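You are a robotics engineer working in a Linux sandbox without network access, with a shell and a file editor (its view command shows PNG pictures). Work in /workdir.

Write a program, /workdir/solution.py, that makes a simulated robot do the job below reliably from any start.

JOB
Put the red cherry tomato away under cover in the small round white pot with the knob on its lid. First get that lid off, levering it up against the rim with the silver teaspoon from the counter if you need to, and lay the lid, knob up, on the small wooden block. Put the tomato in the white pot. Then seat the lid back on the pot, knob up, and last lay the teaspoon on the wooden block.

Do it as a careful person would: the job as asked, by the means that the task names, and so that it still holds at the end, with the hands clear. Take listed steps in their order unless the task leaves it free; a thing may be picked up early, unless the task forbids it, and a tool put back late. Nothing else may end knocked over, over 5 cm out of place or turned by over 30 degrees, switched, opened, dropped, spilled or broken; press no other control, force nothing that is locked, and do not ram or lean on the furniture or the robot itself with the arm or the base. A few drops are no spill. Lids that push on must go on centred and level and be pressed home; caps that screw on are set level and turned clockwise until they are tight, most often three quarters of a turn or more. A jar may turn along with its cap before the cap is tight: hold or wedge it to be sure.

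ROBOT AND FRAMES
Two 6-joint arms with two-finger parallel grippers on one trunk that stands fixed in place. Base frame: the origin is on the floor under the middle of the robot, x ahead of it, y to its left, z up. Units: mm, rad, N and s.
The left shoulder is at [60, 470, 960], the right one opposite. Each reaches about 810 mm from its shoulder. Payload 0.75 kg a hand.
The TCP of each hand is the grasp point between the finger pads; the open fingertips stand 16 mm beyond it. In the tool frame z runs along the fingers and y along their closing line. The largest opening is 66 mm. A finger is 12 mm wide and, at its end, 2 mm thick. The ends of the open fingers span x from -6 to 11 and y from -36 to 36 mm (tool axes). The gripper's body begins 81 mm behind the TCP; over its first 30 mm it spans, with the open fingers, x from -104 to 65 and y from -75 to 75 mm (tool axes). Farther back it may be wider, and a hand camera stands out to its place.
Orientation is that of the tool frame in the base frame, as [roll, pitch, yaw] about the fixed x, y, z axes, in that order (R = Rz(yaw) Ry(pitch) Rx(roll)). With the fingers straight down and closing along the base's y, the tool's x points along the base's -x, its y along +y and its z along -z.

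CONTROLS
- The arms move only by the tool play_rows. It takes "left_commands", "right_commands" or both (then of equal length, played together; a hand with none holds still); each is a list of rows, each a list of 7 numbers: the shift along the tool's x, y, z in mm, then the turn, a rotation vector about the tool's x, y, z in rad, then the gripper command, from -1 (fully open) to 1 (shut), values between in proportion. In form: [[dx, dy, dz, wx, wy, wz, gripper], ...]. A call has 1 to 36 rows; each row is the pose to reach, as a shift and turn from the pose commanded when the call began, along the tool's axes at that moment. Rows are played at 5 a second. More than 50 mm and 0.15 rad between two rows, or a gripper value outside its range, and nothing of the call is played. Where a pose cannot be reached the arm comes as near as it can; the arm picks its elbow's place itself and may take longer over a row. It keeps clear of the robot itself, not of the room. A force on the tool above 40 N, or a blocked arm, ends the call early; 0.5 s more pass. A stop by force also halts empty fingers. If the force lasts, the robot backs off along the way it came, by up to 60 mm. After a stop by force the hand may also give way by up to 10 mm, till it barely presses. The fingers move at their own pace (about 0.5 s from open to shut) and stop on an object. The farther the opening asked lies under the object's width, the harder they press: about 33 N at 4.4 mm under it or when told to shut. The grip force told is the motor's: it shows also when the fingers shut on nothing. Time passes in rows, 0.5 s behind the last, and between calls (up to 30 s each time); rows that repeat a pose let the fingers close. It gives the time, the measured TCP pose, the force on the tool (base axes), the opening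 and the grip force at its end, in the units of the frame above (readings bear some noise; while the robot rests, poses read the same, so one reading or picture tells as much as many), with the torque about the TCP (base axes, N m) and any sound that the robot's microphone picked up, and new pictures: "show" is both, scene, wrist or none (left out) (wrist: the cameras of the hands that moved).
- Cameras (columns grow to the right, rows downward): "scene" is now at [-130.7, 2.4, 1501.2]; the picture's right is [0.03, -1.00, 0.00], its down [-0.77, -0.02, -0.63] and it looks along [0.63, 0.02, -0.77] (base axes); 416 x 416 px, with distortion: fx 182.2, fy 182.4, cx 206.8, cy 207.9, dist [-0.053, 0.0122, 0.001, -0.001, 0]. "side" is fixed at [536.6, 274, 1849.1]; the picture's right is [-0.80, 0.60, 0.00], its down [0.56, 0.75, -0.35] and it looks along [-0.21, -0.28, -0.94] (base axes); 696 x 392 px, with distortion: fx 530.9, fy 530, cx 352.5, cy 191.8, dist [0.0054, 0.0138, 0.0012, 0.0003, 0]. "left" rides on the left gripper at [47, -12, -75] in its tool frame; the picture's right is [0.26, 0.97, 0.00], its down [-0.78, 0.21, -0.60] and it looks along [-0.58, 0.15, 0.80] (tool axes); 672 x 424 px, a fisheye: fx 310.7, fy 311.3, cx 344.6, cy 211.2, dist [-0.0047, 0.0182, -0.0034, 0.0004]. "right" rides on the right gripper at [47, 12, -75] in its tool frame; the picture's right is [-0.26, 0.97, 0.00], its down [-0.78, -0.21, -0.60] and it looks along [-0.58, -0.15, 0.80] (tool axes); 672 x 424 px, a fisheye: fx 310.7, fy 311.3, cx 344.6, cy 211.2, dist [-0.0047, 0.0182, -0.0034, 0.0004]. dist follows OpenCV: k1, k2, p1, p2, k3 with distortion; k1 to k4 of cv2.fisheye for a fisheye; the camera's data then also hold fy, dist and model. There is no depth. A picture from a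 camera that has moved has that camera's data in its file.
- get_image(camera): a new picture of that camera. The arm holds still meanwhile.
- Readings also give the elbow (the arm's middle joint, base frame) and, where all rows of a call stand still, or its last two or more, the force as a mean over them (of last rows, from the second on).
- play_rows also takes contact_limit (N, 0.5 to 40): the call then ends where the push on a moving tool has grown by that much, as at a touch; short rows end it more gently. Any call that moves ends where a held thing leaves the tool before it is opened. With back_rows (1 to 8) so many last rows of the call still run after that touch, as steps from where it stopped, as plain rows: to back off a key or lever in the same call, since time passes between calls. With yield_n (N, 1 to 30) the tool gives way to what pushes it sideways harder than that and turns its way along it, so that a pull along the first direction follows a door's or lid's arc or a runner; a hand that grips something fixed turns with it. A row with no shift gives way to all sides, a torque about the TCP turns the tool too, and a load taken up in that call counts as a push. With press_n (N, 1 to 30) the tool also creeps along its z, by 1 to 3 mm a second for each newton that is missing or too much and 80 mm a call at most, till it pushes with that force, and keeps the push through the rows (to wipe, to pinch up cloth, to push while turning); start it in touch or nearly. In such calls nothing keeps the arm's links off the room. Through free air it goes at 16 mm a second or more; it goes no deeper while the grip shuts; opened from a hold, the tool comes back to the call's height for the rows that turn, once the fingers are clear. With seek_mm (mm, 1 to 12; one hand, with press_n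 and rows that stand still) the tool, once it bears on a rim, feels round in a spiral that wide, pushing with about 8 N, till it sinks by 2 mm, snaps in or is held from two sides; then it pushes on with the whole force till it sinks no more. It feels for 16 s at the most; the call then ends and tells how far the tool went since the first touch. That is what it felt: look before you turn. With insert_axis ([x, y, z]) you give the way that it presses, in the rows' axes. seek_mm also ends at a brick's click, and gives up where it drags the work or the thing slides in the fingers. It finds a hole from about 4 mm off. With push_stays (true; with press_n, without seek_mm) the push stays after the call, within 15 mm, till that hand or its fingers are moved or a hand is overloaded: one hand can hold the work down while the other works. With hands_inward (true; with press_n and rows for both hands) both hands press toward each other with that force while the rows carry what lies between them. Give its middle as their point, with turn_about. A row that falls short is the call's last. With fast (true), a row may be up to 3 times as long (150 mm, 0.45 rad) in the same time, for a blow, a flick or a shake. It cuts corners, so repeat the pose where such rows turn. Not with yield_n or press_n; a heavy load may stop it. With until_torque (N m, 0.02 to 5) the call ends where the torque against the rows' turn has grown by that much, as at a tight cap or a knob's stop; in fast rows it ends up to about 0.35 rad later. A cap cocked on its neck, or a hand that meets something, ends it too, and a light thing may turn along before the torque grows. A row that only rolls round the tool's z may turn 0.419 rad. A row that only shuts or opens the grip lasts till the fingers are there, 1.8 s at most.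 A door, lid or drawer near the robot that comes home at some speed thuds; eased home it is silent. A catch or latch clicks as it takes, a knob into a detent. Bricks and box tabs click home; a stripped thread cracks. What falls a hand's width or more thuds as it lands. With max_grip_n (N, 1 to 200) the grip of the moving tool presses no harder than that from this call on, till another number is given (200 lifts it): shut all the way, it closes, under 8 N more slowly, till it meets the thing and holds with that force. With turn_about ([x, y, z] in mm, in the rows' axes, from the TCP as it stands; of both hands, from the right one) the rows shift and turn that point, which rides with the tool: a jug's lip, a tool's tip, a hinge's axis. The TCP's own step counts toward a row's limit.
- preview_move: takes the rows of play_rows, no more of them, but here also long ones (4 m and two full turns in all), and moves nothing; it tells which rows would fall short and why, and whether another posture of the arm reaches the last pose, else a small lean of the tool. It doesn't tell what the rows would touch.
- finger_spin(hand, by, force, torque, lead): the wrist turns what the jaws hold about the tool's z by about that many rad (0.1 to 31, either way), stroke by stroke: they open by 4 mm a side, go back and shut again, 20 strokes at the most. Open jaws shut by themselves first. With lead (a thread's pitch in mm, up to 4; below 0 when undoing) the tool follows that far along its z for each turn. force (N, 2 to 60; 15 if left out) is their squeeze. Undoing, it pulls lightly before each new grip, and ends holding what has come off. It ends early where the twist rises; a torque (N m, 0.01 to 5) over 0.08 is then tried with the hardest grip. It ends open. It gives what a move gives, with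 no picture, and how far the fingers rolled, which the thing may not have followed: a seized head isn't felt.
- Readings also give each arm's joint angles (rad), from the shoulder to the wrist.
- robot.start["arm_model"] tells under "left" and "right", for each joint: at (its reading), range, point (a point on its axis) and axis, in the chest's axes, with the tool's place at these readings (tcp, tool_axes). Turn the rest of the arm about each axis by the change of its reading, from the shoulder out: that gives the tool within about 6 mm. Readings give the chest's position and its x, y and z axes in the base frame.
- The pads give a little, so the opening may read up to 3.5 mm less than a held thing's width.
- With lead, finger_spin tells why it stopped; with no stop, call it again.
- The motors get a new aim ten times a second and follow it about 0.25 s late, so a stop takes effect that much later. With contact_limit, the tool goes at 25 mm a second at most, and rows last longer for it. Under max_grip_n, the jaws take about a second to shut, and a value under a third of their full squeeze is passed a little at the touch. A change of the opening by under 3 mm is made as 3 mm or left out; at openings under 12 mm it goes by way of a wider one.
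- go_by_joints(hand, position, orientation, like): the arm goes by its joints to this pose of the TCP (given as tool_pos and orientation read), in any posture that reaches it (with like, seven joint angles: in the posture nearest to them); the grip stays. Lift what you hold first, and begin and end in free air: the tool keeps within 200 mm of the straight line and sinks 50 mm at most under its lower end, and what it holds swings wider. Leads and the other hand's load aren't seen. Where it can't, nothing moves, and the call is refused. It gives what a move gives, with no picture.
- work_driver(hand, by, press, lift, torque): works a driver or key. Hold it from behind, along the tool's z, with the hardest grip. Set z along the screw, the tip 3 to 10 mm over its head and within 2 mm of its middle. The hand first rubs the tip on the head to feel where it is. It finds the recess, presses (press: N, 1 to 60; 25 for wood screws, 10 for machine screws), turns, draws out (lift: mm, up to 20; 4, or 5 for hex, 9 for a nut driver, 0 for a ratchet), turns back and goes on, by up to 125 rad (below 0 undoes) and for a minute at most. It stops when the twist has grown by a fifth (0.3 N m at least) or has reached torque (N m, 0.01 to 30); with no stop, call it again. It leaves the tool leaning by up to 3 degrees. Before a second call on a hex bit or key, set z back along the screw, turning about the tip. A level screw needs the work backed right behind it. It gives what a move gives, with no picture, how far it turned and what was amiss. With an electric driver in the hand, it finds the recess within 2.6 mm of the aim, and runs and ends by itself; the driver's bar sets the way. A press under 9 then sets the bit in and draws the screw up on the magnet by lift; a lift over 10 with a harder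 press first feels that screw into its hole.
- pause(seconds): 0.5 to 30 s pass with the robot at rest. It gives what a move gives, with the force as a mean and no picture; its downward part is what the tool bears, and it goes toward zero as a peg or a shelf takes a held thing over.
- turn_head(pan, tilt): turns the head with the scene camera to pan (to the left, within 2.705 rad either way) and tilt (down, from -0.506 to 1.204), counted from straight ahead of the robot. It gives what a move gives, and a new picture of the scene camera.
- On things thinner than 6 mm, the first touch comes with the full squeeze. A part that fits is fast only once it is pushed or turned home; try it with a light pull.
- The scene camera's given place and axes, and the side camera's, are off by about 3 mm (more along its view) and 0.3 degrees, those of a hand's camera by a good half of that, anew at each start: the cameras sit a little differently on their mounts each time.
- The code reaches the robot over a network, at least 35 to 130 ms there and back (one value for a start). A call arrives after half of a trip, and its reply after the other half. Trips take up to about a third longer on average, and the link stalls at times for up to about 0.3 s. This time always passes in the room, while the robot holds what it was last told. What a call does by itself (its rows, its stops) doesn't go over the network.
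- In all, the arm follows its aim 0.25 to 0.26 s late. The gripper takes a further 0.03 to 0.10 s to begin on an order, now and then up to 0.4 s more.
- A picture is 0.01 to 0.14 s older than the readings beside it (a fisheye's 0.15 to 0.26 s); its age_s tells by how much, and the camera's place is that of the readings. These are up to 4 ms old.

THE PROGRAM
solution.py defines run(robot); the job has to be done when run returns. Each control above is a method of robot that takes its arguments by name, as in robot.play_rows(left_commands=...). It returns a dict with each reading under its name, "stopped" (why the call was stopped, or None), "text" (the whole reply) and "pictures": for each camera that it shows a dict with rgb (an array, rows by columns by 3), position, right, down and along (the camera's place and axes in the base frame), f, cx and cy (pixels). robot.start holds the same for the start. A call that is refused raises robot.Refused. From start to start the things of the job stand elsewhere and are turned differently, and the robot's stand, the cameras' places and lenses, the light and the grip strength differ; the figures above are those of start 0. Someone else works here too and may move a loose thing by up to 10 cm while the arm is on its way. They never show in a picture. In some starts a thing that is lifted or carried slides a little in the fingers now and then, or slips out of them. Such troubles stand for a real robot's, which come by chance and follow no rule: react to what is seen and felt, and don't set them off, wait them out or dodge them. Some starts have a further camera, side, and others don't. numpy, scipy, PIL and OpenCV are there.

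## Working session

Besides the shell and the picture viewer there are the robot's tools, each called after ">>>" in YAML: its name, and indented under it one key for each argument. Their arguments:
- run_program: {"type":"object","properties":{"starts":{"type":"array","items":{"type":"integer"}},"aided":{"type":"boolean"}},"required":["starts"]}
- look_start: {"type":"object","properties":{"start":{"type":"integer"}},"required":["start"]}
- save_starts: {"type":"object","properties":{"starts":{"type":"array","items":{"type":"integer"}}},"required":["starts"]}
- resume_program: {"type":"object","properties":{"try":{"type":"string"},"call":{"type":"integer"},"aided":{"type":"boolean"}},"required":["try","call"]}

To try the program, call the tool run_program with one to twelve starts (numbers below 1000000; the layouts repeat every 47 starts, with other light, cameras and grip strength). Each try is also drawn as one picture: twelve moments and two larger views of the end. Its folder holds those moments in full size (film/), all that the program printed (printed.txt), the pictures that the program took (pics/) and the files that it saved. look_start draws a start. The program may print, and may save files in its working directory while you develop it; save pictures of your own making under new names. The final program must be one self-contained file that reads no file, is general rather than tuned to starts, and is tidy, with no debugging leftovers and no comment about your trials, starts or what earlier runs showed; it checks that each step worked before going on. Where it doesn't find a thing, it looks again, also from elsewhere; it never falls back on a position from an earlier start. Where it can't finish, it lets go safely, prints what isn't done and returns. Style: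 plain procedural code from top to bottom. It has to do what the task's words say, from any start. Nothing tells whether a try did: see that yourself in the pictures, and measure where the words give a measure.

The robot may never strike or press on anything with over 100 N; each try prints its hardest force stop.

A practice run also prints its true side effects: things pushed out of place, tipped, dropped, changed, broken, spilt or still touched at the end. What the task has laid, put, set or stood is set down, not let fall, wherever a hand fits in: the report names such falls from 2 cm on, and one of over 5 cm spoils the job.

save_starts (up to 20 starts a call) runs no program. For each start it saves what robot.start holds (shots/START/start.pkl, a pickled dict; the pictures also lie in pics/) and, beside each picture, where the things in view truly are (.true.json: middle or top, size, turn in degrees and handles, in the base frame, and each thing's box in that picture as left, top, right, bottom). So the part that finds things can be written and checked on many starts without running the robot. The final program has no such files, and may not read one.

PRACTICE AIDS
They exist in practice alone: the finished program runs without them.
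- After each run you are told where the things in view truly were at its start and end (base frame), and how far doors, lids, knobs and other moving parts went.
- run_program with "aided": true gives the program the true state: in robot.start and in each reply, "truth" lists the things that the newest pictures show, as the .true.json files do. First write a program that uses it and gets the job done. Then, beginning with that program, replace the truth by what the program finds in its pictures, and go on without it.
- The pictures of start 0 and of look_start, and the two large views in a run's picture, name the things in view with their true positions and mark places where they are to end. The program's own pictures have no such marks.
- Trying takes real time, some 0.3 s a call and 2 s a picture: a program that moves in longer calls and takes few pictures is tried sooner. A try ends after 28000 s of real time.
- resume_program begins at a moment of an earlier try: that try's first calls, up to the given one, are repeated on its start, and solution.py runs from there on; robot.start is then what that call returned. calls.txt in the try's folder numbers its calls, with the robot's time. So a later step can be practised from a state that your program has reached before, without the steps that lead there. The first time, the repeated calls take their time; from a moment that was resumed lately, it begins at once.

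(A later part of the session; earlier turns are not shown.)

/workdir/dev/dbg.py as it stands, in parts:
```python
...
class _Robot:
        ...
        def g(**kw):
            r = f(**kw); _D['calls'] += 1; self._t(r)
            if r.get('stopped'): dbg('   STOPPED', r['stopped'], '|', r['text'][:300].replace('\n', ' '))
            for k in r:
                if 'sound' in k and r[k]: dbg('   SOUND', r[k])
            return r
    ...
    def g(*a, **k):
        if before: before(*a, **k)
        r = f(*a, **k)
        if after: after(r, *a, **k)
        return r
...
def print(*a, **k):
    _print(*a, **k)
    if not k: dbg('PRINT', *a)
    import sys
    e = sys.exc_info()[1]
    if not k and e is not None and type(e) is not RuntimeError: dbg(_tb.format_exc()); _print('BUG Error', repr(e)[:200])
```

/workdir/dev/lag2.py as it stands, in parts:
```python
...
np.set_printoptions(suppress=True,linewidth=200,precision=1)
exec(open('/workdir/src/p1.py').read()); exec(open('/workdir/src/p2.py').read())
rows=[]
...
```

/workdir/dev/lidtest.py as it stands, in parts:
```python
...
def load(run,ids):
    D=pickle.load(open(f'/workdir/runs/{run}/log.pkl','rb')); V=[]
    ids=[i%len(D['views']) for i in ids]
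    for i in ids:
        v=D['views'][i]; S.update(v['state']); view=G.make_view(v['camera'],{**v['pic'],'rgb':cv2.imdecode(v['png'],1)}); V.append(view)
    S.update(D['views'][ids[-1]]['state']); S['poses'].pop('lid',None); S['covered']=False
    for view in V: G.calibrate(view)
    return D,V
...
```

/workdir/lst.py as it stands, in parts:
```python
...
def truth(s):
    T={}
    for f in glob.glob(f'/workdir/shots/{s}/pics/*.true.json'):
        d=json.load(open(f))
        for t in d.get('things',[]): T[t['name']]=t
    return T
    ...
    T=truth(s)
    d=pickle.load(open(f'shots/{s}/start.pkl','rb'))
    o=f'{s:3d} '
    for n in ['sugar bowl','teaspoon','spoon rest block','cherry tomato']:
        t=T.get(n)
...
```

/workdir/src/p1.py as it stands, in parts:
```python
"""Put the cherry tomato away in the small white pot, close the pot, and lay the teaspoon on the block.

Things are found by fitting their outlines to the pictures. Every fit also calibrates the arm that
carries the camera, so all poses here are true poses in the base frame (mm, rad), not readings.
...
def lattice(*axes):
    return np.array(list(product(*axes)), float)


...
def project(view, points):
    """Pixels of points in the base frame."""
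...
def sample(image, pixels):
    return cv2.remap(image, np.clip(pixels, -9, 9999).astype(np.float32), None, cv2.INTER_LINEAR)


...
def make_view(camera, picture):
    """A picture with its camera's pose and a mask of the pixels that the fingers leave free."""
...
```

```bash
cd /workdir; L=$(grep -n "IN POT" runs/014_start104/dbg.txt | tail -1 | cut -d: -f1); tail -n +$L runs/014_start104/dbg.txt | grep -v "\] *\(tomato\|spoon\|block\)  *q" | cut -c1-190 | head -100
```

```text
[ 95] IN POT True
[ 95] PICK_UP lid pot
[ 95] CHOOSE lid pot 2.00 left lean 50 world 50 pad [ 0.  0. 31.] q [-0.64  0.33  1.68  0.89  0.49 -1.16]
[ 96]   fingers left 48 -> 48.5 f 0.0
[ 97]   move left n17 to [ 410.6  240.9 1029. ] e [ 0.7 -0.  -1.7] dq [ 3  5 -2 -7 -2  6] s [-1 -1  1  1 -1  1] F [ 11. -11.   1.]
[ 98] VIEW 33 left [ 411.3  240.9 1027.3] lean 50
[ 98]    pot    q0.91 s1.00 at [570.4   4.5 915. ] err [-0.6  4.5  0.5] 
[ 98]    lid    q0.98 s0.97 at [512.7 212.  955.3] err [0.7 7.2 0.3] 
[ 99]   move left n4 to [ 481.2  215.7 1016.1] e [-0.4 -0.   1.8] dq [-2 -2 -4 -4  8  4] s [ 1  1 -1 -1 -1  1] F [-11.   7.  -1.]
[100] VIEW 34 left [ 480.8  215.7 1017.9] lean 50
[100]    pot    q0.97 s1.00 at [570.8   5.1 915.1] err [-0.3  5.1  0.6] 
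[100]    lid    q0.94 s1.00 at [512.  210.2 955.4] err [-0.1  5.4  0.4] 
[101]   move left n7 to [507.2 210.8 993.7] e [-0.6 -1.   2. ] dq [-4 -2 -5 -8  9  6] s [ 1  1 -1  1 -1 -1] F [-11.   8.   1.]
[102]   fingers left 0 -> 18.8 f 25.4
[103]   move left n5 to [ 508.1  209.6 1021.2] e [ 1.1  0.2 -5.2] dq [ 1 12 -3 -1  4  0] s [ 1 -1 -1 -1  1  1] F [  2.  -0. -11.]
[104] VIEW 35 left [ 509.2  209.8 1016. ] lean 49
[104]    HOLD lid q0.89 s0.83 grip pt [ 4.4 -0.5  8.1] up [-0.76  -0.006 -0.65 ] tilt 0.4 at [512.4 209.  975.9] err [-0.6  4.9  0.9] tt1 w 18.8
[104] LINE_UP lid pot
[105] VIEW 36 left [ 509.2  209.8 1016. ] lean 49
[106]   move left n18 to [ 549.9  187.  1035.3] e [-0.1 -0.  -0.2] dq [-1  1 -3 10  4 -5] s [ 1  1  1 -1 -1  1] F [ 2. -2.  6.]
[107] VIEW 37 left [ 549.9  186.9 1035.1] lean 49
[107]    HOLD lid q0.88 s0.82 grip pt [ 3.9 -1.1  8.8] up [-0.759 -0.005 -0.651] tilt 0.2 at [552.3 183.5 995. ] err [-0.7  4.4 -0. ] tt1 w 18.8
[107]    pot    q0.88 s0.91 at [570.9   4.9 915.2] err [-0.2  5.   0.7] 
[108]   move left n11 to [ 568.1    8.5 1035.3] e [ 1.   1.  -3.2] dq [ 1  4  0  6  2 -6] s [-1 -1  1  1 -1 -1] F [ 23. -20.   4.]
[109] VIEW 38 left [ 569.1    9.6 1032.2] lean 49
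[109]    HOLD lid q0.93 s0.48 grip pt [ 3.4 -1.5  8.8] up [-0.762 -0.005 -0.648] tilt 0.4 at [571.2   5.6 992.4] err [1.3 5.6 0.4] tt1 w 18.8
[110]   move left n2 to [ 568.2    9.1 1026. ] e [ 0.1 -0.2 -5.1] dq [ 0  7 -1  2  2 -4] s [-1 -1  1 -1 -1  1] F [ 24. -23.   4.]
[111]   move left n2 to [ 568.1    9.2 1029. ] e [-0.4 -0.1 -4.7] dq [-1  8 -6  0 12 -2] s [-1 -1 -1 -1  1  1] F [ -1.   0. -10.]
[112]   move left n3 to [ 568.1    9.2 1010. ] e [-1.3 -0.3  9.7] dq [ -1 -14  -1  -6   2   7] s [-1 -1  1 -1 -1  1] F [ 21. -20.   8.]
[113] VIEW 39 left [ 566.8    8.9 1019.7] lean 51
[113]    HOLD lid q0.91 s0.43 grip pt [ 4.  -1.2  8.4] up [-0.767 -0.003 -0.642] tilt 0.6 at [569.    5.  979.7] err [ 0.9  5.2 -0.3] w 18.8
[113] PRINT seating the lid on the pot: the lid has not gone into the pot's mouth
[113] RECOVER
[114]   move left n6 to [ 566.8    8.9 1054.7] e [-0.8 -1.7 -3.5] dq [-2  8 -6 -3  6  5] s [-1  1 -1 -1  1  1] F [-22.  20.  -8.]
[116] LINE_UP lid pot
[117] VIEW 40 left [ 566.1    7.  1045.1] lean 50
[118]   move left n6 to [ 597.3  148.6 1035. ] e [ 0.2 -0.  -5.5] dq [ 1  8  2 -5  1  7] s [ 1 -1  1 -1 -1  1] F [ 21. -12.   1.]
[119] VIEW 41 left [ 597.5  148.6 1029.5] lean 50
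[119]    HOLD lid q0.87 s0.84 grip pt [ 4.  -1.4  8.9] up [-0.769 -0.002 -0.639] tilt 0.7 at [599.3 144.9 989.2] err [-0.5  4.8  0.2] tt1 w 18.8
[119]    pot    q0.85 s0.72 at [570.7   4.5 915. ] err [-0.3  4.5  0.5] 
[120]   move left n8 to [ 568.4    8.4 1035.2] e [-1.   0.1 -0.7] dq [-2 -3  7  5 -2 -4] s [-1 -1  1  1 -1 -1] F [ 20. -19.   5.]
[121] VIEW 42 left [ 567.4    8.5 1034.6] lean 50
[121]    HOLD lid q0.93 s0.50 grip pt [ 3.1 -1.5  8.9] up [-0.774 -0.    -0.634] tilt 0.5 at [569.9   4.4 995. ] err [ 1.   5.3 -0. ] tt1 w 18.8
[122]   move left n2 to [ 568.     8.9 1025.5] e [-1.2 -0.1 -1.5] dq [-1  2 -5 -3 12  3] s [-1 -1  1  1 -1 -1] F [ 14. -12.  -0.]
[123]   move left n1 to [ 568.7    8.9 1026.4] e [-1.5 -0.7 -1.6] dq [-2  0  2 -2  3  2] s [-1 -1 -1  1 -1 -1] F [ 2. -4. -6.]
[124]   move left n3 to [ 568.7    8.9 1007.4] e [ 1.5 -1.5  7.9] dq [  0  -4  -7  -1 -11  -8] s [-1  1  1  1 -1 -1] F [ 4. -3.  8.]
[125] VIEW 43 left [ 570.2    7.4 1015.3] lean 52
[125]    HOLD lid q0.89 s0.44 grip pt [ 2.8 -0.8  7.7] up [-0.828  0.065 -0.557] tilt 5.9 at [569.7   3.6 977. ] err [ 1.5  5.8 -0.1] tt6 w 19.1
[125] PRINT seating the lid on the pot: the lid has not gone into the pot's mouth
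[125] RECOVER
[126]   move left n6 to [ 570.2    7.4 1050.3] e [-0.9 -0.5 -1.8] dq [-2  2 -1  3  5  1] s [-1 -1 -1 -1  1  1] F [ -2.   3. -10.]
[128] LINE_UP lid pot
[129] VIEW 44 left [ 569.5    6.7 1041.1] lean 51
[130]   move left n9 to [ 590.   166.5 1033.1] e [ 0.4  0.7 -3.7] dq [ 0  5 -1 11  3 -8] s [ 1  1  1 -1 -1  1] F [-3.  2. -0.]
[131] VIEW 45 left [ 590.4  167.1 1029.4] lean 56
[131]    HOLD lid q0.90 s0.89 grip pt [ 4.5 -1.5  8.7] up [-0.832  0.059 -0.552] tilt 1.0 at [593.  163.9 989.2] err [-0.8  5.6 -0.8] tt1 w 19.1
[131]    pot    q0.71 s0.78 at [570.6   4.5 915. ] err [-0.4  5.5  0.5] 
[132]   move left n10 to [ 567.7    8.4 1035.1] e [-1.   0.8 -3.3] dq [ 0 -2 12  3 -4  0] s [-1  1  1  1 -1 -1] F [ 4. -3.  6.]
[133] VIEW 46 left [ 566.7    9.3 1031.9] lean 56
[133]    HOLD lid q0.94 s0.55 grip pt [ 2.6 -0.8  8.9] up [-0.841  0.061 -0.538] tilt 1.3 at [570.4   5.6 993.2] err [1.7 5.3 0.2] w 18.8
[134]   move left n2 to [ 566.3    8.9 1024.6] e [-0.   0.6 -2.5] dq [-1  5 -9  4 20 -3] s [-1 -1  1  1 -1 -1] F [ 18. -18.   2.]
[135]   move left n1 to [ 566.3    8.5 1026.1] e [-1.  -0.4 -4.2] dq [  0   4   1 -11   4  14] s [-1 -1  1 -1 -1  1] F [ 10. -11.  -2.]
[136]   move left n3 to [ 566.3    8.5 1007.1] e [-0.5 -2.1 10.8] dq [ -2  -8 -13  -6   6  -1] s [-1  1  1  1 -1 -1] F [ 6. -6. 12.]
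[137] VIEW 47 left [ 565.8    6.5 1017.9] lean 58
[137]    HOLD lid q0.90 s0.50 grip pt [ 2.9 -0.5  8.5] up [-0.862  0.063 -0.503] tilt 1.5 at [569.3   2.9 979.5] err [ 1.7  4.7 -0.5] tt1 w 19.1
[137] PRINT seating the lid on the pot: the lid has not gone into the pot's mouth
[137] RECOVER
[138]   move left n6 to [ 565.8    6.5 1052.9] e [-0.6 -0.4 -7.5] dq [-2  8  4  7  4 -6] s [-1 -1 -1 -1  1  1] F [ 1. -2. -9.]
[140] LINE_UP lid pot
[141] VIEW 48 left [ 565.2    5.5 1040.3] lean 57
[142]   move left n13 to [ 570.5  188.8 1033.3] e [ 0.5  0.5 -6.2] dq [ 0  9  1 11  0 -8] s [ 1  1  1 -1 -1  1] F [-4.  1.  1.]
[143] VIEW 49 left [ 571.   189.2 1027.1] lean 59
[143]    HOLD lid q0.88 s0.89 grip pt [ 3.1 -1.3  8.1] up [-0.857  0.057 -0.512] tilt 0.4 at [574.5 185.2 988.7] err [-0.6  5.1 -0.3] w 19.1
[143]    pot    q0.69 s0.88 at [570.3   4.5 915. ] err [-0.7  5.5  0.5] 
[144]   move left n15 to [ 566.9    8.8 1033.3] e [ 1.   0.6 -2.4] dq [ 1  4 -2  5  2 -4] s [-1  1  1  1 -1 -1] F [ 2. -1.  6.]
[145] VIEW 50 left [ 567.9    9.3 1030.9] lean 59
[145]    HOLD lid q0.90 s0.59 grip pt [ 3.5 -1.4  9.2] up [-0.866  0.059 -0.496] tilt 1.3 at [571.3   5.2 991.7] err [ 1.6  4.9 -0.4] w 18.8
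[146]   move left n2 to [ 566.2    9.3 1025.2] e [-0.5 -0.2 -7.2] dq [ -2   7   5  12   0 -15] s [-1 -1  1 -1 -1  1] F [ 19. -20.  -0.]
[147]   move left n2 to [ 566.6    9.5 1029.5] e [-1.1  0.1 -5.4] dq [-1  4  4 -7  5  5] s [ 1 -1 -1 -1  1  1] F [  8. -10.  -5.]
[148]   move left n3 to [ 566.6    9.5 1010.5] e [ 0.5 -0.   6.7] dq [ 0 -6 -6 -2  2 -7] s [ 1  1  1  1 -1 -1] F [ 3. -3. 10.]
[149] VIEW 51 left [ 567.     9.4 1017.2] lean 61
[149]    HOLD lid q0.81 s0.52 grip pt [ 3.1 -1.2  9.1] up [-0.918  0.058 -0.392] tilt 6.0 at [568.7   6.6 978.6] err [ 2.2  5.4 -0.5] tt3 w 18.8
[149] PRINT seating the lid on the pot: the lid has not gone into the pot's mouth
[149] RECOVER
[150]   move left n6 to [ 567.     9.4 1052.2] e [-0.1  0.7 -6.8] dq [  2   6   4 -13   6  12] s [ 1 -1 -1 -1  1  1] F [  1.  -2. -10.]
[152] LINE_UP lid pot
[153] VIEW 52 left [ 566.8    9.7 1037.9] lean 59
[154]   move left n13 to [ 535.5   -4.3 1048. ] e [-0.4 -0.5 -7.1] dq [ -1   8   2  15   2 -14] s [-1 -1  1 -1 -1  1] F [ 17. -13.  -3.]
[155] VIEW 53 left [ 535.1   -4.9 1040.9] lean 66
[155]    HOLD lid q0.72 s0.75 grip pt [ 3.4 -1.4  8.1] up [-0.913  0.052 -0.405] tilt 0.2 at [ 537.6  -10.5 1003. ] err [ 0.5  5.5 -0. ] tt1 w 18.8
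[155]    pot    q0.85 s0.29 at [571.5   4.  915. ] err [0.5 5.  0.5] 
[156]   move left n2 to [ 569.1    9.7 1032.9] e [ 0.1  0.3 -2.5] dq [ -1   2  -1  20   1 -19] s [ 1  1 -1 -1  1  1] F [-18.  10.   1.]
[157] VIEW 54 left [ 569.2   10.  1030.4] lean 66
[157]    HOLD lid q0.66 s0.61 grip pt [ 3.7 -1.6  8.3] up [-0.927  0.055 -0.371] tilt 2.5 at [570.6   5.4 992.1] err [ 0.1  5.7 -0.9] tt1 w 18.8
[157]    pot    q0.67 s0.51 at [ 548.2 -131.3  915. ] err [ -22.8 -130.3    0.5] REJECTED
[159]   move left n26 to [ 566.5    8.  1024.1] e [ 1.4  0.8 -6.1] dq [  3   9  -2 -19   1  18] s [-1 -1  1  1 -1 -1] F [ 15. -19.  -4.]
[160]   move left n2 to [ 565.6    7.5 1027.7] e [ 0.9  0.1 -5.7] dq [ 1  9 -2 -8  2 11] s [-1 -1 -1  1  1  1] F [ 2.  0. -9.]
[161]   move left n3 to [ 565.6    7.5 1008.7] e [-0.  -1.1  8.7] dq [  0  -8  -8 -12  -2   3] s [-1  1  1  1 -1 -1] F [ 3. -5.  7.]
[162] VIEW 55 left [ 565.6    6.4 1017.4] lean 69
[162]    HOLD lid q0.84 s0.54 grip pt [ 3.4 -1.3  8.5] up [-0.932  0.063 -0.356] tilt 1.3 at [570.7   1.9 979.6] err [1.9 6.2 0.6] tt3 w 18.8
```

```bash
cd /workdir; L=$(grep -n "PICK_UP spoon" runs/014_start95/dbg.txt | head -1 | cut -d: -f1); tail -n +$L runs/014_start95/dbg.txt | grep -v "\] *\(tomato\|block\)  *q" | cut -c1-170 | head -100
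```

```text
[159] PICK_UP spoon block
[159] CHOOSE spoon block 3.16 right lean 25 world 25 pad [0. 0. 3.] q [ 0.9   0.7   1.14 -0.28  0.94  0.68]
[160]   move left n17 to [ 290.   451.2 1155. ] e [ 0.2 -0.4  0.4] dq [ 0 -2  0 -2 -3 -5] s [ 1 -1 -1 -1  1  1] F [ 2. -2. -7.]
[162]   fingers right 30 -> 30.0 f 0.0
[163]   move right n16 to [ 372.7  -87.  1008.6] e [ 0.1 -0.8  0.6] dq [-2 -2  1  3  1 -4] s [ 1  1 -1 -1 -1 -1] F [ -8. -13.  -2.]
[164] VIEW 56 right [ 372.8  -87.8 1009.2] lean 25
[164]    spoon  q0.91 s0.98 at [449.6 -59.7 914.9] err [3.6 4.3 0.4] 1deg 
[165]   move right n4 to [430.5 -66.5 965.4] e [-1.2  0.1 -0.2] dq [2 0 1 1 3 1] s [-1  1 -1  1 -1 -1] F [-12. -14.  -2.]
[166] VIEW 57 right [429.4 -66.4 965.2] lean 25
[166]    spoon  q0.97 s0.74 at [449.5 -59.8 914.9] err [3.5 4.2 0.4] 1deg 
[166] TOUCH_DOWN right
[167]   move right n8 to [444.4 -61.6 929.7] e [-0.4  0.7  4.9] dq [ 1 -7 -4  1  5  0] s [-1  1  1 -1 -1  1] F [ 2.  5. 13.]
[168]   fingers right 0 -> 9.7 f 25.3
[169]   move right n5 to [444.4 -60.2 959.9] e [ 1.  -1.5 -3.5] dq [-2  7 -1 -3  4  2] s [-1 -1 -1  1  1 -1] F [  0.   0. -10.]
[170] VIEW 58 right [445.4 -61.7 956.4] lean 25
[170]    HOLD spoon q0.87 s0.37 grip pt [ 2.5  0.5 16.8] up [-0.428  0.005 -0.904] tilt 0.4 at [449.8 -59.7 938.1] err [2.9 4.4 1.6] 1deg w 9.7
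[170] LINE_UP spoon block
[170] STOPOVER [403.  35. 933.]
[170] PUT_ASIDE
[171]   move right n21 to [403.2  35.  954.9] e [ 1.1 -0.5 -4.2] dq [-1  4  6 -3 -7 -2] s [-1  1  1  1 -1 -1] F [6. 8. 6.]
[171] SET_DOWN
[171] TOUCH_DOWN right
[172]   move right n4 to [403.2  35.  928.9] e [2.2 1.2 6.3] dq [-3 -6 -6  5 -3 -4] s [-1  1  1  1 -1 -1] F [-6. -7.  6.]
[173]   fingers right 30 -> 28.7 f 0.1
[174]   move right n5 to [401.4  25.8 956.6] e [-0.1  0.7 -1.1] dq [ 1  4 -3  0  0 -2] s [-1 -1  1  1  1 -1] F [18. 21.  0.]
[175]   move right n4 to [ 401.1  -40.2 1008. ] e [-0.1 -0.3 -1.2] dq [ 1  1  1 -4  0  2] s [-1 -1  1  1  1 -1] F [17. 17.  3.]
[176] VIEW 59 right [ 401.   -40.5 1006.7] lean 26
[176]    spoon  q0.82 s1.00 at [406.8  41.7 915. ] err [2.8 3.7 0.5] -0deg 
[176]    pot    q0.86 s0.39 at [540.3  35.8 914.9] err [3.3 5.8 0.4] 
[176] PICK_UP spoon block
[176] CHOOSE spoon block 0.54 left lean 10 world 10 pad [0. 0. 1.] q [-0.85  0.83  0.87 -0.13  1.32  0.78]
[177]   move right n19 to [ 290.  -451.2 1155. ] e [-0.3  0.3  0.3] dq [ 4  0 -1 -3  2  2] s [-1 -1 -1 -1  1  1] F [ 2.  1. -8.]
[179]   fingers left 30 -> 29.8 f 0.0
[180]   move left n18 to [ 407.2   97.  1024.9] e [ 0.8  0.4 -0.4] dq [ 1  4 -6  2  5 -4] s [-1  1 -1 -1  1  1] F [-15.  15.  -7.]
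[181] VIEW 60 left [ 408.    97.5 1024.4] lean 10
[181]    spoon  q1.00 s1.00 at [405.5  41.3 914.8] err [1.5 3.3 0.3] 0deg 
[181]    pot    q0.90 s0.40 at [539.7  35.5 914.9] err [2.8 5.5 0.4] 
[182]   move left n4 to [406.3  48.7 967.4] e [0.5 0.5 0.1] dq [ 1 -4  8  2 -8 -1] s [-1  1 -1  1 -1 -1] F [-8.  9.  0.]
[183] VIEW 61 left [406.8  49.1 967.5] lean 10
[183]    spoon  q0.98 s0.80 at [406.2  41.4 914.8] err [2.2 3.4 0.3] 0deg 
[183]    pot    q0.79 s0.43 at [539.7  35.5 915. ] err [2.8 5.6 0.5] 
[183] TOUCH_DOWN left
[184]   move left n7 to [406.4  42.4 928.9] e [ 0.7 -0.5  5.2] dq [-1 -7 -4  3  2 -6] s [-1  1  1 -1 -1  1] F [ 0. -1. 13.]
[185]   fingers left 0 -> 21.1 f 23.6
[185] PRINT laying the teaspoon on the block: the fingers have missed the spoon
[185] RECOVER
[186]   fingers left 41 -> 40.3 f 0.0
[187]   move left n6 to [403.3  41.6 969.4] e [ 0.3  0.3 -0.1] dq [ 0  3 -4  2  5 -3] s [-1 -1 -1  1  1 -1] F [ 0. -1. -8.]
[189] VIEWS_AROUND
[190]   move left n19 to [ 290.   451.2 1155. ] e [0.3 0.4 1. ] dq [ 1 -1 -3  1 -1 -1] s [ 1 -1 -1  1  1 -1] F [ 1. -1. -8.]
[192] VIEW 62 scene
[192]    pot    q1.00 s1.00 at [539.7  35.7 915. ] err [2.7 5.8 0.5] 
[192]    spoon  q0.81 s1.00 at [403.2  48.7 915. ] err [-0.8 10.7  0.5] -4deg 
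[192] PICK_UP spoon block
[192] CHOOSE spoon block 0.86 left lean 10 world 10 pad [0. 0. 1.] q [-0.83  0.8   0.92 -0.13  1.31 -2.28]
[193]   fingers left 30 -> 30.2 f 0.1
[195]   move left n26 to [ 401.7   34.8 1037.3] e [ 0.7  0.4 -0.3] dq [ 2 -2  5  0 -4  3] s [-1  1 -1 -1  1 -1] F [-16.  21. -11.]
[196] VIEW 63 left [ 402.4   35.2 1036.9] lean 10
[196]    spoon  q0.98 s1.00 at [404.7  42.9 915. ] err [0.7 4.9 0.5] 0deg 
[196]    pot    q0.91 s0.72 at [539.4  36.1 915. ] err [2.5 6.2 0.5] 
[197]   move left n6 to [405.7  54.  966.9] e [ 0.2 -0.   1.3] dq [-2 -1 -3  6  2  1] s [ 1 -1  1  1 -1 -1] F [ 17. -19.   4.]
[198] VIEW 64 left [405.9  54.  968.2] lean 10
[198]    spoon  q0.98 s0.82 at [405.4  42.6 915. ] err [1.4 4.6 0.5] 0deg 
[198]    pot    q0.76 s0.27 at [539.3  36.1 915.1] err [2.4 6.2 0.6] 
[198] TOUCH_DOWN left
[199]   move left n7 to [405.8  47.7 928.4] e [ 0.5 -0.3  3.9] dq [-1 -3 -7  3  6 -4] s [-1  1  1 -1 -1  1] F [ 9. -8. 15.]
[200]   fingers left 0 -> 22.3 f 19.3
[200] PRINT laying the teaspoon on the block: the fingers have missed the spoon
[200] RECOVER
[201]   fingers left 42 -> 41.2 f 0.0
[202]   move left n6 to [403.8  46.5 967.4] e [ 0.4 -0.1  0.3] dq [-1 -1  1  4 -3  0] s [-1 -1 -1  1  1 -1] F [ 1. -0. -8.]
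[204] VIEWS_AROUND
[205]   move left n26 to [ 290.   451.2 1155. ] e [ 0.4 -0.5  0.9] dq [-1  1 -4 -1  1 -5] s [ 1 -1 -1  1  1  1] F [ 2. -1. -7.]
[207] VIEW 65 scene
[207]    pot    q1.00 s1.00 at [539.3  36.3 915.1] err [2.4 6.4 0.6] 
[207]    spoon  q0.82 s1.00 at [403.3  48.7 915. ] err [-0.7 10.7  0.5] -4deg 
[207] PICK_UP spoon block
[207] CHOOSE spoon block 1.55 left lean 10 world 10 pad [0. 0. 1.] q [-0.84  0.81  0.9  -0.13  1.32  0.86]
[208]   fingers left 30 -> 30.2 f 0.0
[209]   move left n19 to [ 408.9  103.2 1025.2] e [ 0.6  0.1 -0.5] dq [ 0  3 -3  2  1 -2] s [-1  1 -1 -1  1  1] F [-15.  13.  -8.]
[210] VIEW 66 left [ 409.5  103.3 1024.7] lean 10
[210]    spoon  q0.99 s1.00 at [404.7  42.5 915. ] err [0.7 4.5 0.5] -0deg 
[210]    pot    q0.90 s0.44 at [539.2  36.4 915.1] err [2.3 6.5 0.6] 
[211]   move left n4 to [406.3  49.7 967.6] e [ 0.8  1.2 -1.3] dq [ 3 -1  6  0 -5  8] s [-1  1 -1  1 -1 -1] F [-12.  15.  -3.]
[212] VIEW 67 left [407.2  50.9 966.3] lean 10
[212]    spoon  q0.97 s0.82 at [406.4  42.1 914.9] err [2.4 4.1 0.4] 0deg 
[212]    pot    q0.86 s0.42 at [539.2  36.5 915.2] err [2.3 6.5 0.7] 
[212] TOUCH_DOWN left
[213]   move left n7 to [406.5  43.  929. ] e [1.5 0.5 4.8] dq [ 3 -7 -2  0  1  4] s [-1  1  1  1 -1  1] F [ 8. -9. 17.]
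[214]   fingers left 0 -> 20.9 f 18.6
[214] PRINT laying the teaspoon on the block: the fingers have missed the spoon
[214] RECOVER
[215]   fingers left 41 -> 39.8 f 0.1
[216]   move left n6 to [404.4  42.4 968.4] e [ 0.1 -0.   0.1] dq [0 0 0 0 0 1] s [-1 -1 -1  1  1 -1] F [ 0. -0. -8.]
[218] VIEWS_AROUND
[219]   move left n19 to [ 290.   451.2 1155. ] e [-0.1  0.1  1.3] dq [-1 -1 -4  1  1  0] s [ 1 -1 -1  1  1 -1] F [ 2. -2. -7.]
[221] VIEW 68 scene
[221]    pot    q1.00 s1.00 at [539.2  36.6 915.2] err [2.3 6.7 0.7] 
[221]    spoon  q0.83 s1.00 at [403.1  48.7 915. ] err [-0.9 10.7  0.5] -4deg 
[221] PICK_UP spoon block
```

```bash
cd /workdir; python3 dev/sheet.py 014_start95 /tmp/s.png 2 0.9 60 61 64 67; L=$(grep -n "PICK_UP spoon" runs/014_start95/dbg.txt | tail -2 | head -1 | cut -d: -f1); tail -n +$L runs/014_start95/dbg.txt | grep -v "\] *\(tomato\|block\|pot\)  *q" | cut -c1-170 | grep -A3 "CHOOSE\|TOUCH" | head -50; grep -h -B1 "fingers .* 0 ->" runs/01[014]_*/dbg.txt | grep -A1 " to \[.* 9[23][0-9]\.[0-9 ]\] " | grep fingers | awk '{print $(NF-2), $NF}' | tr '\n' ';'
```

```text
[238] CHOOSE spoon block 1.86 left lean 40 world 40 pad [0. 0. 4.] q [-0.72  0.68  1.26 -0.74  0.89  1.34]
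[239]   fingers left 30 -> 30.0 f 0.2
[240]   move left n21 to [410.2 121.8 986. ] e [1.1 0.8 0.1] dq [ 2  1 -3  4  2  1] s [-1  1 -1 -1 -1  1] F [-11.   9.  -2.]
[241] VIEW 73 left [411.3 122.6 986.1] lean 40
--
[244] CHOOSE spoon block 0.94 left lean 20 world 20 pad [0. 0. 2.] q [-0.83  0.73  1.06 -0.26  1.1   0.81]
[245]   fingers left 30 -> 30.0 f 0.0
[246]   move left n5 to [ 394.8  103.1 1015. ] e [0.6 0.1 1.7] dq [-1  1 -7  5  6  0] s [-1 -1 -1  1  1 -1] F [ 6. -5. -3.]
[247] VIEW 76 left [ 395.4  103.3 1016.7] lean 20
--
[247] CHOOSE spoon block 3.20 right lean 25 world 25 pad [0. 0. 3.] q [ 0.7   0.81  0.96  0.36  1.1  -0.95]
[248]   move left n18 to [ 290.   451.2 1155. ] e [-0.1  0.2  1.2] dq [ 0 -2 -2  1  0  4] s [ 1 -1 -1  1  1 -1] F [ 2. -1. -8.]
[250]   fingers right 30 -> 29.7 f 0.1
[251]   move right n18 to [ 455.9 -131.  1008.8] e [-0.3 -1.5 -0.9] dq [-2 -1  3 -2  3  2] s [ 1  1 -1  1 -1 -1] F [-16. -11.  -5.]
--
[254] TOUCH_DOWN right
[255]   move right n8 to [458.6 -56.2 929.6] e [ 0.8 -0.5  5.4] dq [-1 -7 -6 -2  7  0] s [ 1  1  1  1 -1 -1] F [ 2. -1. 11.]
[256]   fingers right 0 -> 9.9 f 19.7
[257]   move right n5 to [459.  -56.1 959.1] e [-0.7  0.1 -3.7] dq [ 2  4  4 -3 -2  1] s [ 1 -1 -1 -1  1  1] F [-1. -0. -9.]
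--
[259] TOUCH_DOWN right
[260]   move right n5 to [402.1  -3.5 928.5] e [1.4 2.5 6.7] dq [  0  -4 -11   5   1   1] s [ 1  1  1  1 -1 -1] F [ 4.  4. 13.]
[261]   fingers right 30 -> 28.8 f 0.0
[262]   move right n5 to [400.  -11.4 957.7] e [ 0.9  0.  -2.1] dq [-1  4 -1  1 -2 -5] s [-1 -1  1 -1  1 -1] F [16. 18. -1.]
--
[264] CHOOSE spoon block 1.85 left lean 40 world 40 pad [0. 0. 4.] q [-0.75  0.7   1.24 -0.71  0.83  1.24]
[265]   move right n18 to [ 290.  -451.2 1155. ] e [ 0.9  0.6 -0.2] dq [ 2  3 -2  0 -1  2] s [-1 -1 -1 -1  1  1] F [  0.   1. -10.]
[267]   fingers left 30 -> 30.0 f 0.1
[268]   move left n20 to [406.6 108.2 985.5] e [ 0.5 -0.2  0.4] dq [-1  0 -4  6  0 -4] s [-1  1 -1 -1 -1  1] F [-5.  5.  1.]
--
[271] TOUCH_DOWN left
[272]   move left n8 to [405.4  14.8 929. ] e [ 0.3 -0.4  5.6] dq [ 1 -6 -7  3  9 -4] s [-1  1  1 -1 -1  1] F [ 4.  1. 12.]
[273]   fingers left 0 -> 8.1 f 25.5
[274]   move left n5 to [406.   13.7 960.2] e [ 0.6  0.9 -1.3] dq [  0  -3   8   2 -11   3] s [-1 -1 -1  1  1 -1] F [ 0. -0. -9.]
--
[280] TOUCH_DOWN left
[281]   move left n5 to [539.2 217.7 969.4] e [ 2.  -0.4  5.1] dq [ 2 -3 -9 -4  3  0] s [ 1  1  1 -1 -1  1] F [ 6. -0. 12.]
[282]   fingers left 30 -> 29.8 f 0.1
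[283]   move left n5 to [533.1 233.1 992.6] e [ 0.4  0.8 -0.2] dq [ 1  1 -3  7  3  0] s [ 1 -1  1  1  1 -1] F [15. -6. -3.]
27.4 4.9;5.9 23.2;10.0 24.2;28.1 3.4;27.9 2.7;9.9 25.2;28.1 3.2;7.9 25.0;28.2 3.1;8.3 24.5;27.6 3.7;8.0 23.2;9.8 23.3;28.2 3.1;9.9 24.7;27.7 3.8;10.3 21.9;10.3 22.3;10.3 21.6;28.0 2.4;8.8 25.0;28.0 2.9;9.8 22.4;28.1 3.4;10.1 23.4;27.0 4.8;27.1 4.5;9.6 24.5;27.7 4.5;8.6 23.8;9.8 24.4;27.8 3.7;9.8 25.0;26.9 5.1;10.4 21.1;27.8 3.3;9.8 22.5;27.5 3.7;27.0 3.6;10.0 21.7;8.5 22.2;28.4 3.2;7.9 25.5;27.4 3.9;7.0 27.4;9.4 25.4;27.7 4.9;10.4 23.1;28.1 2.9;7.5 24.8;27.7 2.7;9.9 21.0;27.1 4.7;8.6 23.1;28.1 2.3;8.2 24.8;9.9 25.1;28.0 3.4;9.7 25.3;21.1 23.6;22.3 19.3;20.9 18.6;18.3 25.3;9.9 19.7;8.1 25.5;28.2 2.6;10.0 22.9;27.7 4.7;9.7 20.8;28.4 3.1;9.2 20.0;
```

View /tmp/s.png

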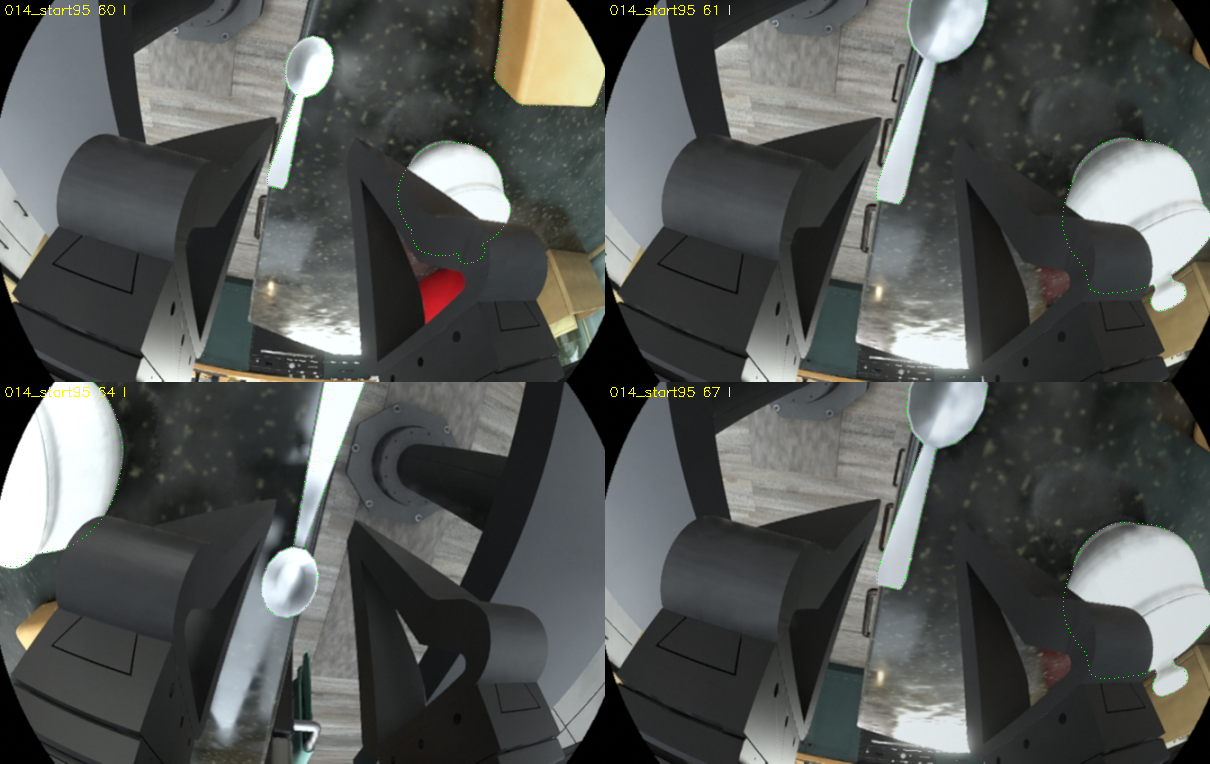

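```bash
cd /workdir; cat lst.py | head -20; python3 - <<'E'
import sys,pickle,numpy as np,cv2
sys.path.insert(0,'.')
from lst import truth
exec(open('src/p1.py').read())
ims=[]
for s in range(20):
    T=truth(s); d=pickle.load(open(f'shots/{s}/start.pkl','rb'))
    v=make_view('scene',d['pictures']['scene'])
    xs=np.arange(240,520,2.); ys=np.arange(-330,330,4.)
    P=lattice(xs,ys,[915]).reshape(len(xs),len(ys),3)
    im=sample(v['colour'],project(v,P)); g=im.mean(2)
    dd=np.median(g[:-3]-g[3:],1); k=np.argsort(-dd)[:1]
    e=xs[k[0]]+3
    o=[x for x in T if 'knob' in x or 'drawer' in x]
    print(s,'edge',e,round(dd.max()),'2nd',round(np.max(np.where(abs(xs[:-3]+3-e)>12,dd,0))),'dark',round(np.median(g[k[0]+5:k[0]+20])),[(x[:8],T[x]['centre'][0]) for x in o[:1]],{n[:6]:round(T[n]['centre'][0]) for n in('teaspoon','cherry tomato','spoon rest block','sugar bowl') if n in T},round(T['teaspoon']['yaw']))
    ims.append(cv2.putText(im[::-1,::-1].astype(np.uint8).copy(),str(s),(2,12),0,.4,(255,255,0)))
cv2.imwrite('/tmp/s.png',cv2.resize(np.vstack([np.hstack(ims[i:i+5]) for i in range(0,20,5)])[...,::-1],None,fx=1.4,fy=1.4))
E
```

```text
import json,glob,sys,pickle
def truth(s):
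    T={}
    for f in glob.glob(f'/workdir/shots/{s}/pics/*.true.json'):
        d=json.load(open(f))
        for t in d.get('things',[]): T[t['name']]=t
    return T
if __name__=='__main__':
  for s in sorted(int(x.split('/')[1]) for x in glob.glob('shots/*')):
    T=truth(s)
    d=pickle.load(open(f'shots/{s}/start.pkl','rb'))
    o=f'{s:3d} '
    for n in ['sugar bowl','teaspoon','spoon rest block','cherry tomato']:
        t=T.get(n)
        if t: o+=f"| {n[:5]} {[int(x) for x in t['centre']]} {[int(x) for x in t['size']]} {t['yaw']:.0f} "
    t=T['sugar bowl lid']; o+=f"lid {t['size']} {t['foot_top_z']}"
    print(o,'side' in d, d['head pan, tilt'], d['left_tool_pos'],d['right_tool_pos'])
0 edge 323.0 121 2nd 27 dark 39 [] {'teaspo': 400, 'cherry': 532, 'spoon ': 441, 'sugar ': 490} -90
1 edge 363.0 130 2nd 32 dark 38 [] {'teaspo': 446, 'cherry': 458, 'spoon ': 544, 'sugar ': 540} 19
2 edge 277.0 112 2nd 17 dark 43 [] {'teaspo': 335, 'cherry': 409, 'spoon ': 367, 'sugar ': 440} -78
3 edge 319.0 144 2nd 32 dark 41 [] {'teaspo': 428, 'cherry': 478, 'spoon ': 471, 'sugar ': 490} -163
4 edge 323.0 141 2nd 28 dark 41 [] {'teaspo': 405, 'cherry': 401, 'spoon ': 465, 'sugar ': 490} -95
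5 edge 323.0 113 2nd 22 dark 31 [] {'teaspo': 379, 'cherry': 452, 'spoon ': 411, 'sugar ': 464} -99
6 edge 365.0 129 2nd 30 dark 36 [] {'teaspo': 476, 'cherry': 551, 'spoon ': 495, 'sugar ': 540} 104
7 edge 275.0 144 2nd 34 dark 48 [] {'teaspo': 367, 'cherry': 449, 'spoon ': 449, 'sugar ': 410} 167
8 edge 325.0 91 2nd 15 dark 50 [] {'teaspo': 400, 'cherry': 400, 'spoon ': 504, 'sugar ': 490} -90
9 edge 325.0 96 2nd 18 dark 36 [] {'teaspo': 439, 'cherry': 481, 'spoon ': 469, 'sugar ': 490} -175
10 edge 413.0 104 2nd 31 dark 26 [] {'teaspo': 481, 'cherry': 542, 'spoon ': 506, 'sugar ': 571} -90
11 edge 329.0 85 2nd 20 dark 41 [] {'teaspo': 390, 'cherry': 520, 'spoon ': 490, 'sugar ': 451} -54
12 edge 265.0 120 2nd 23 dark 46 [] {'teaspo': 380, 'cherry': 493, 'spoon ': 400, 'sugar ': 440} -140
13 edge 313.0 145 2nd 27 dark 50 [('front ri', 278.0)] {'teaspo': 400, 'cherry': 490, 'spoon ': 456, 'sugar ': 465} -58
14 edge 323.0 127 2nd 25 dark 43 [] {'teaspo': 385, 'cherry': 451, 'spoon ': 495, 'sugar ': 490} -98
15 edge 269.0 115 2nd 20 dark 44 [] {'teaspo': 325, 'cherry': 364, 'spoon ': 452, 'sugar ': 415} -90
16 edge 319.0 134 2nd 26 dark 43 [] {'teaspo': 446, 'cherry': 421, 'spoon ': 457, 'sugar ': 490} -172
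17 edge 271.0 120 2nd 21 dark 36 [] {'teaspo': 354, 'cherry': 404, 'spoon ': 370, 'sugar ': 440} -168
18 edge 273.0 96 2nd 16 dark 37 [] {'teaspo': 326, 'cherry': 369, 'spoon ': 380, 'sugar ': 440} 97
19 edge 273.0 107 2nd 19 dark 44 [] {'teaspo': 368, 'cherry': 375, 'spoon ': 377, 'sugar ': 440} -161
```

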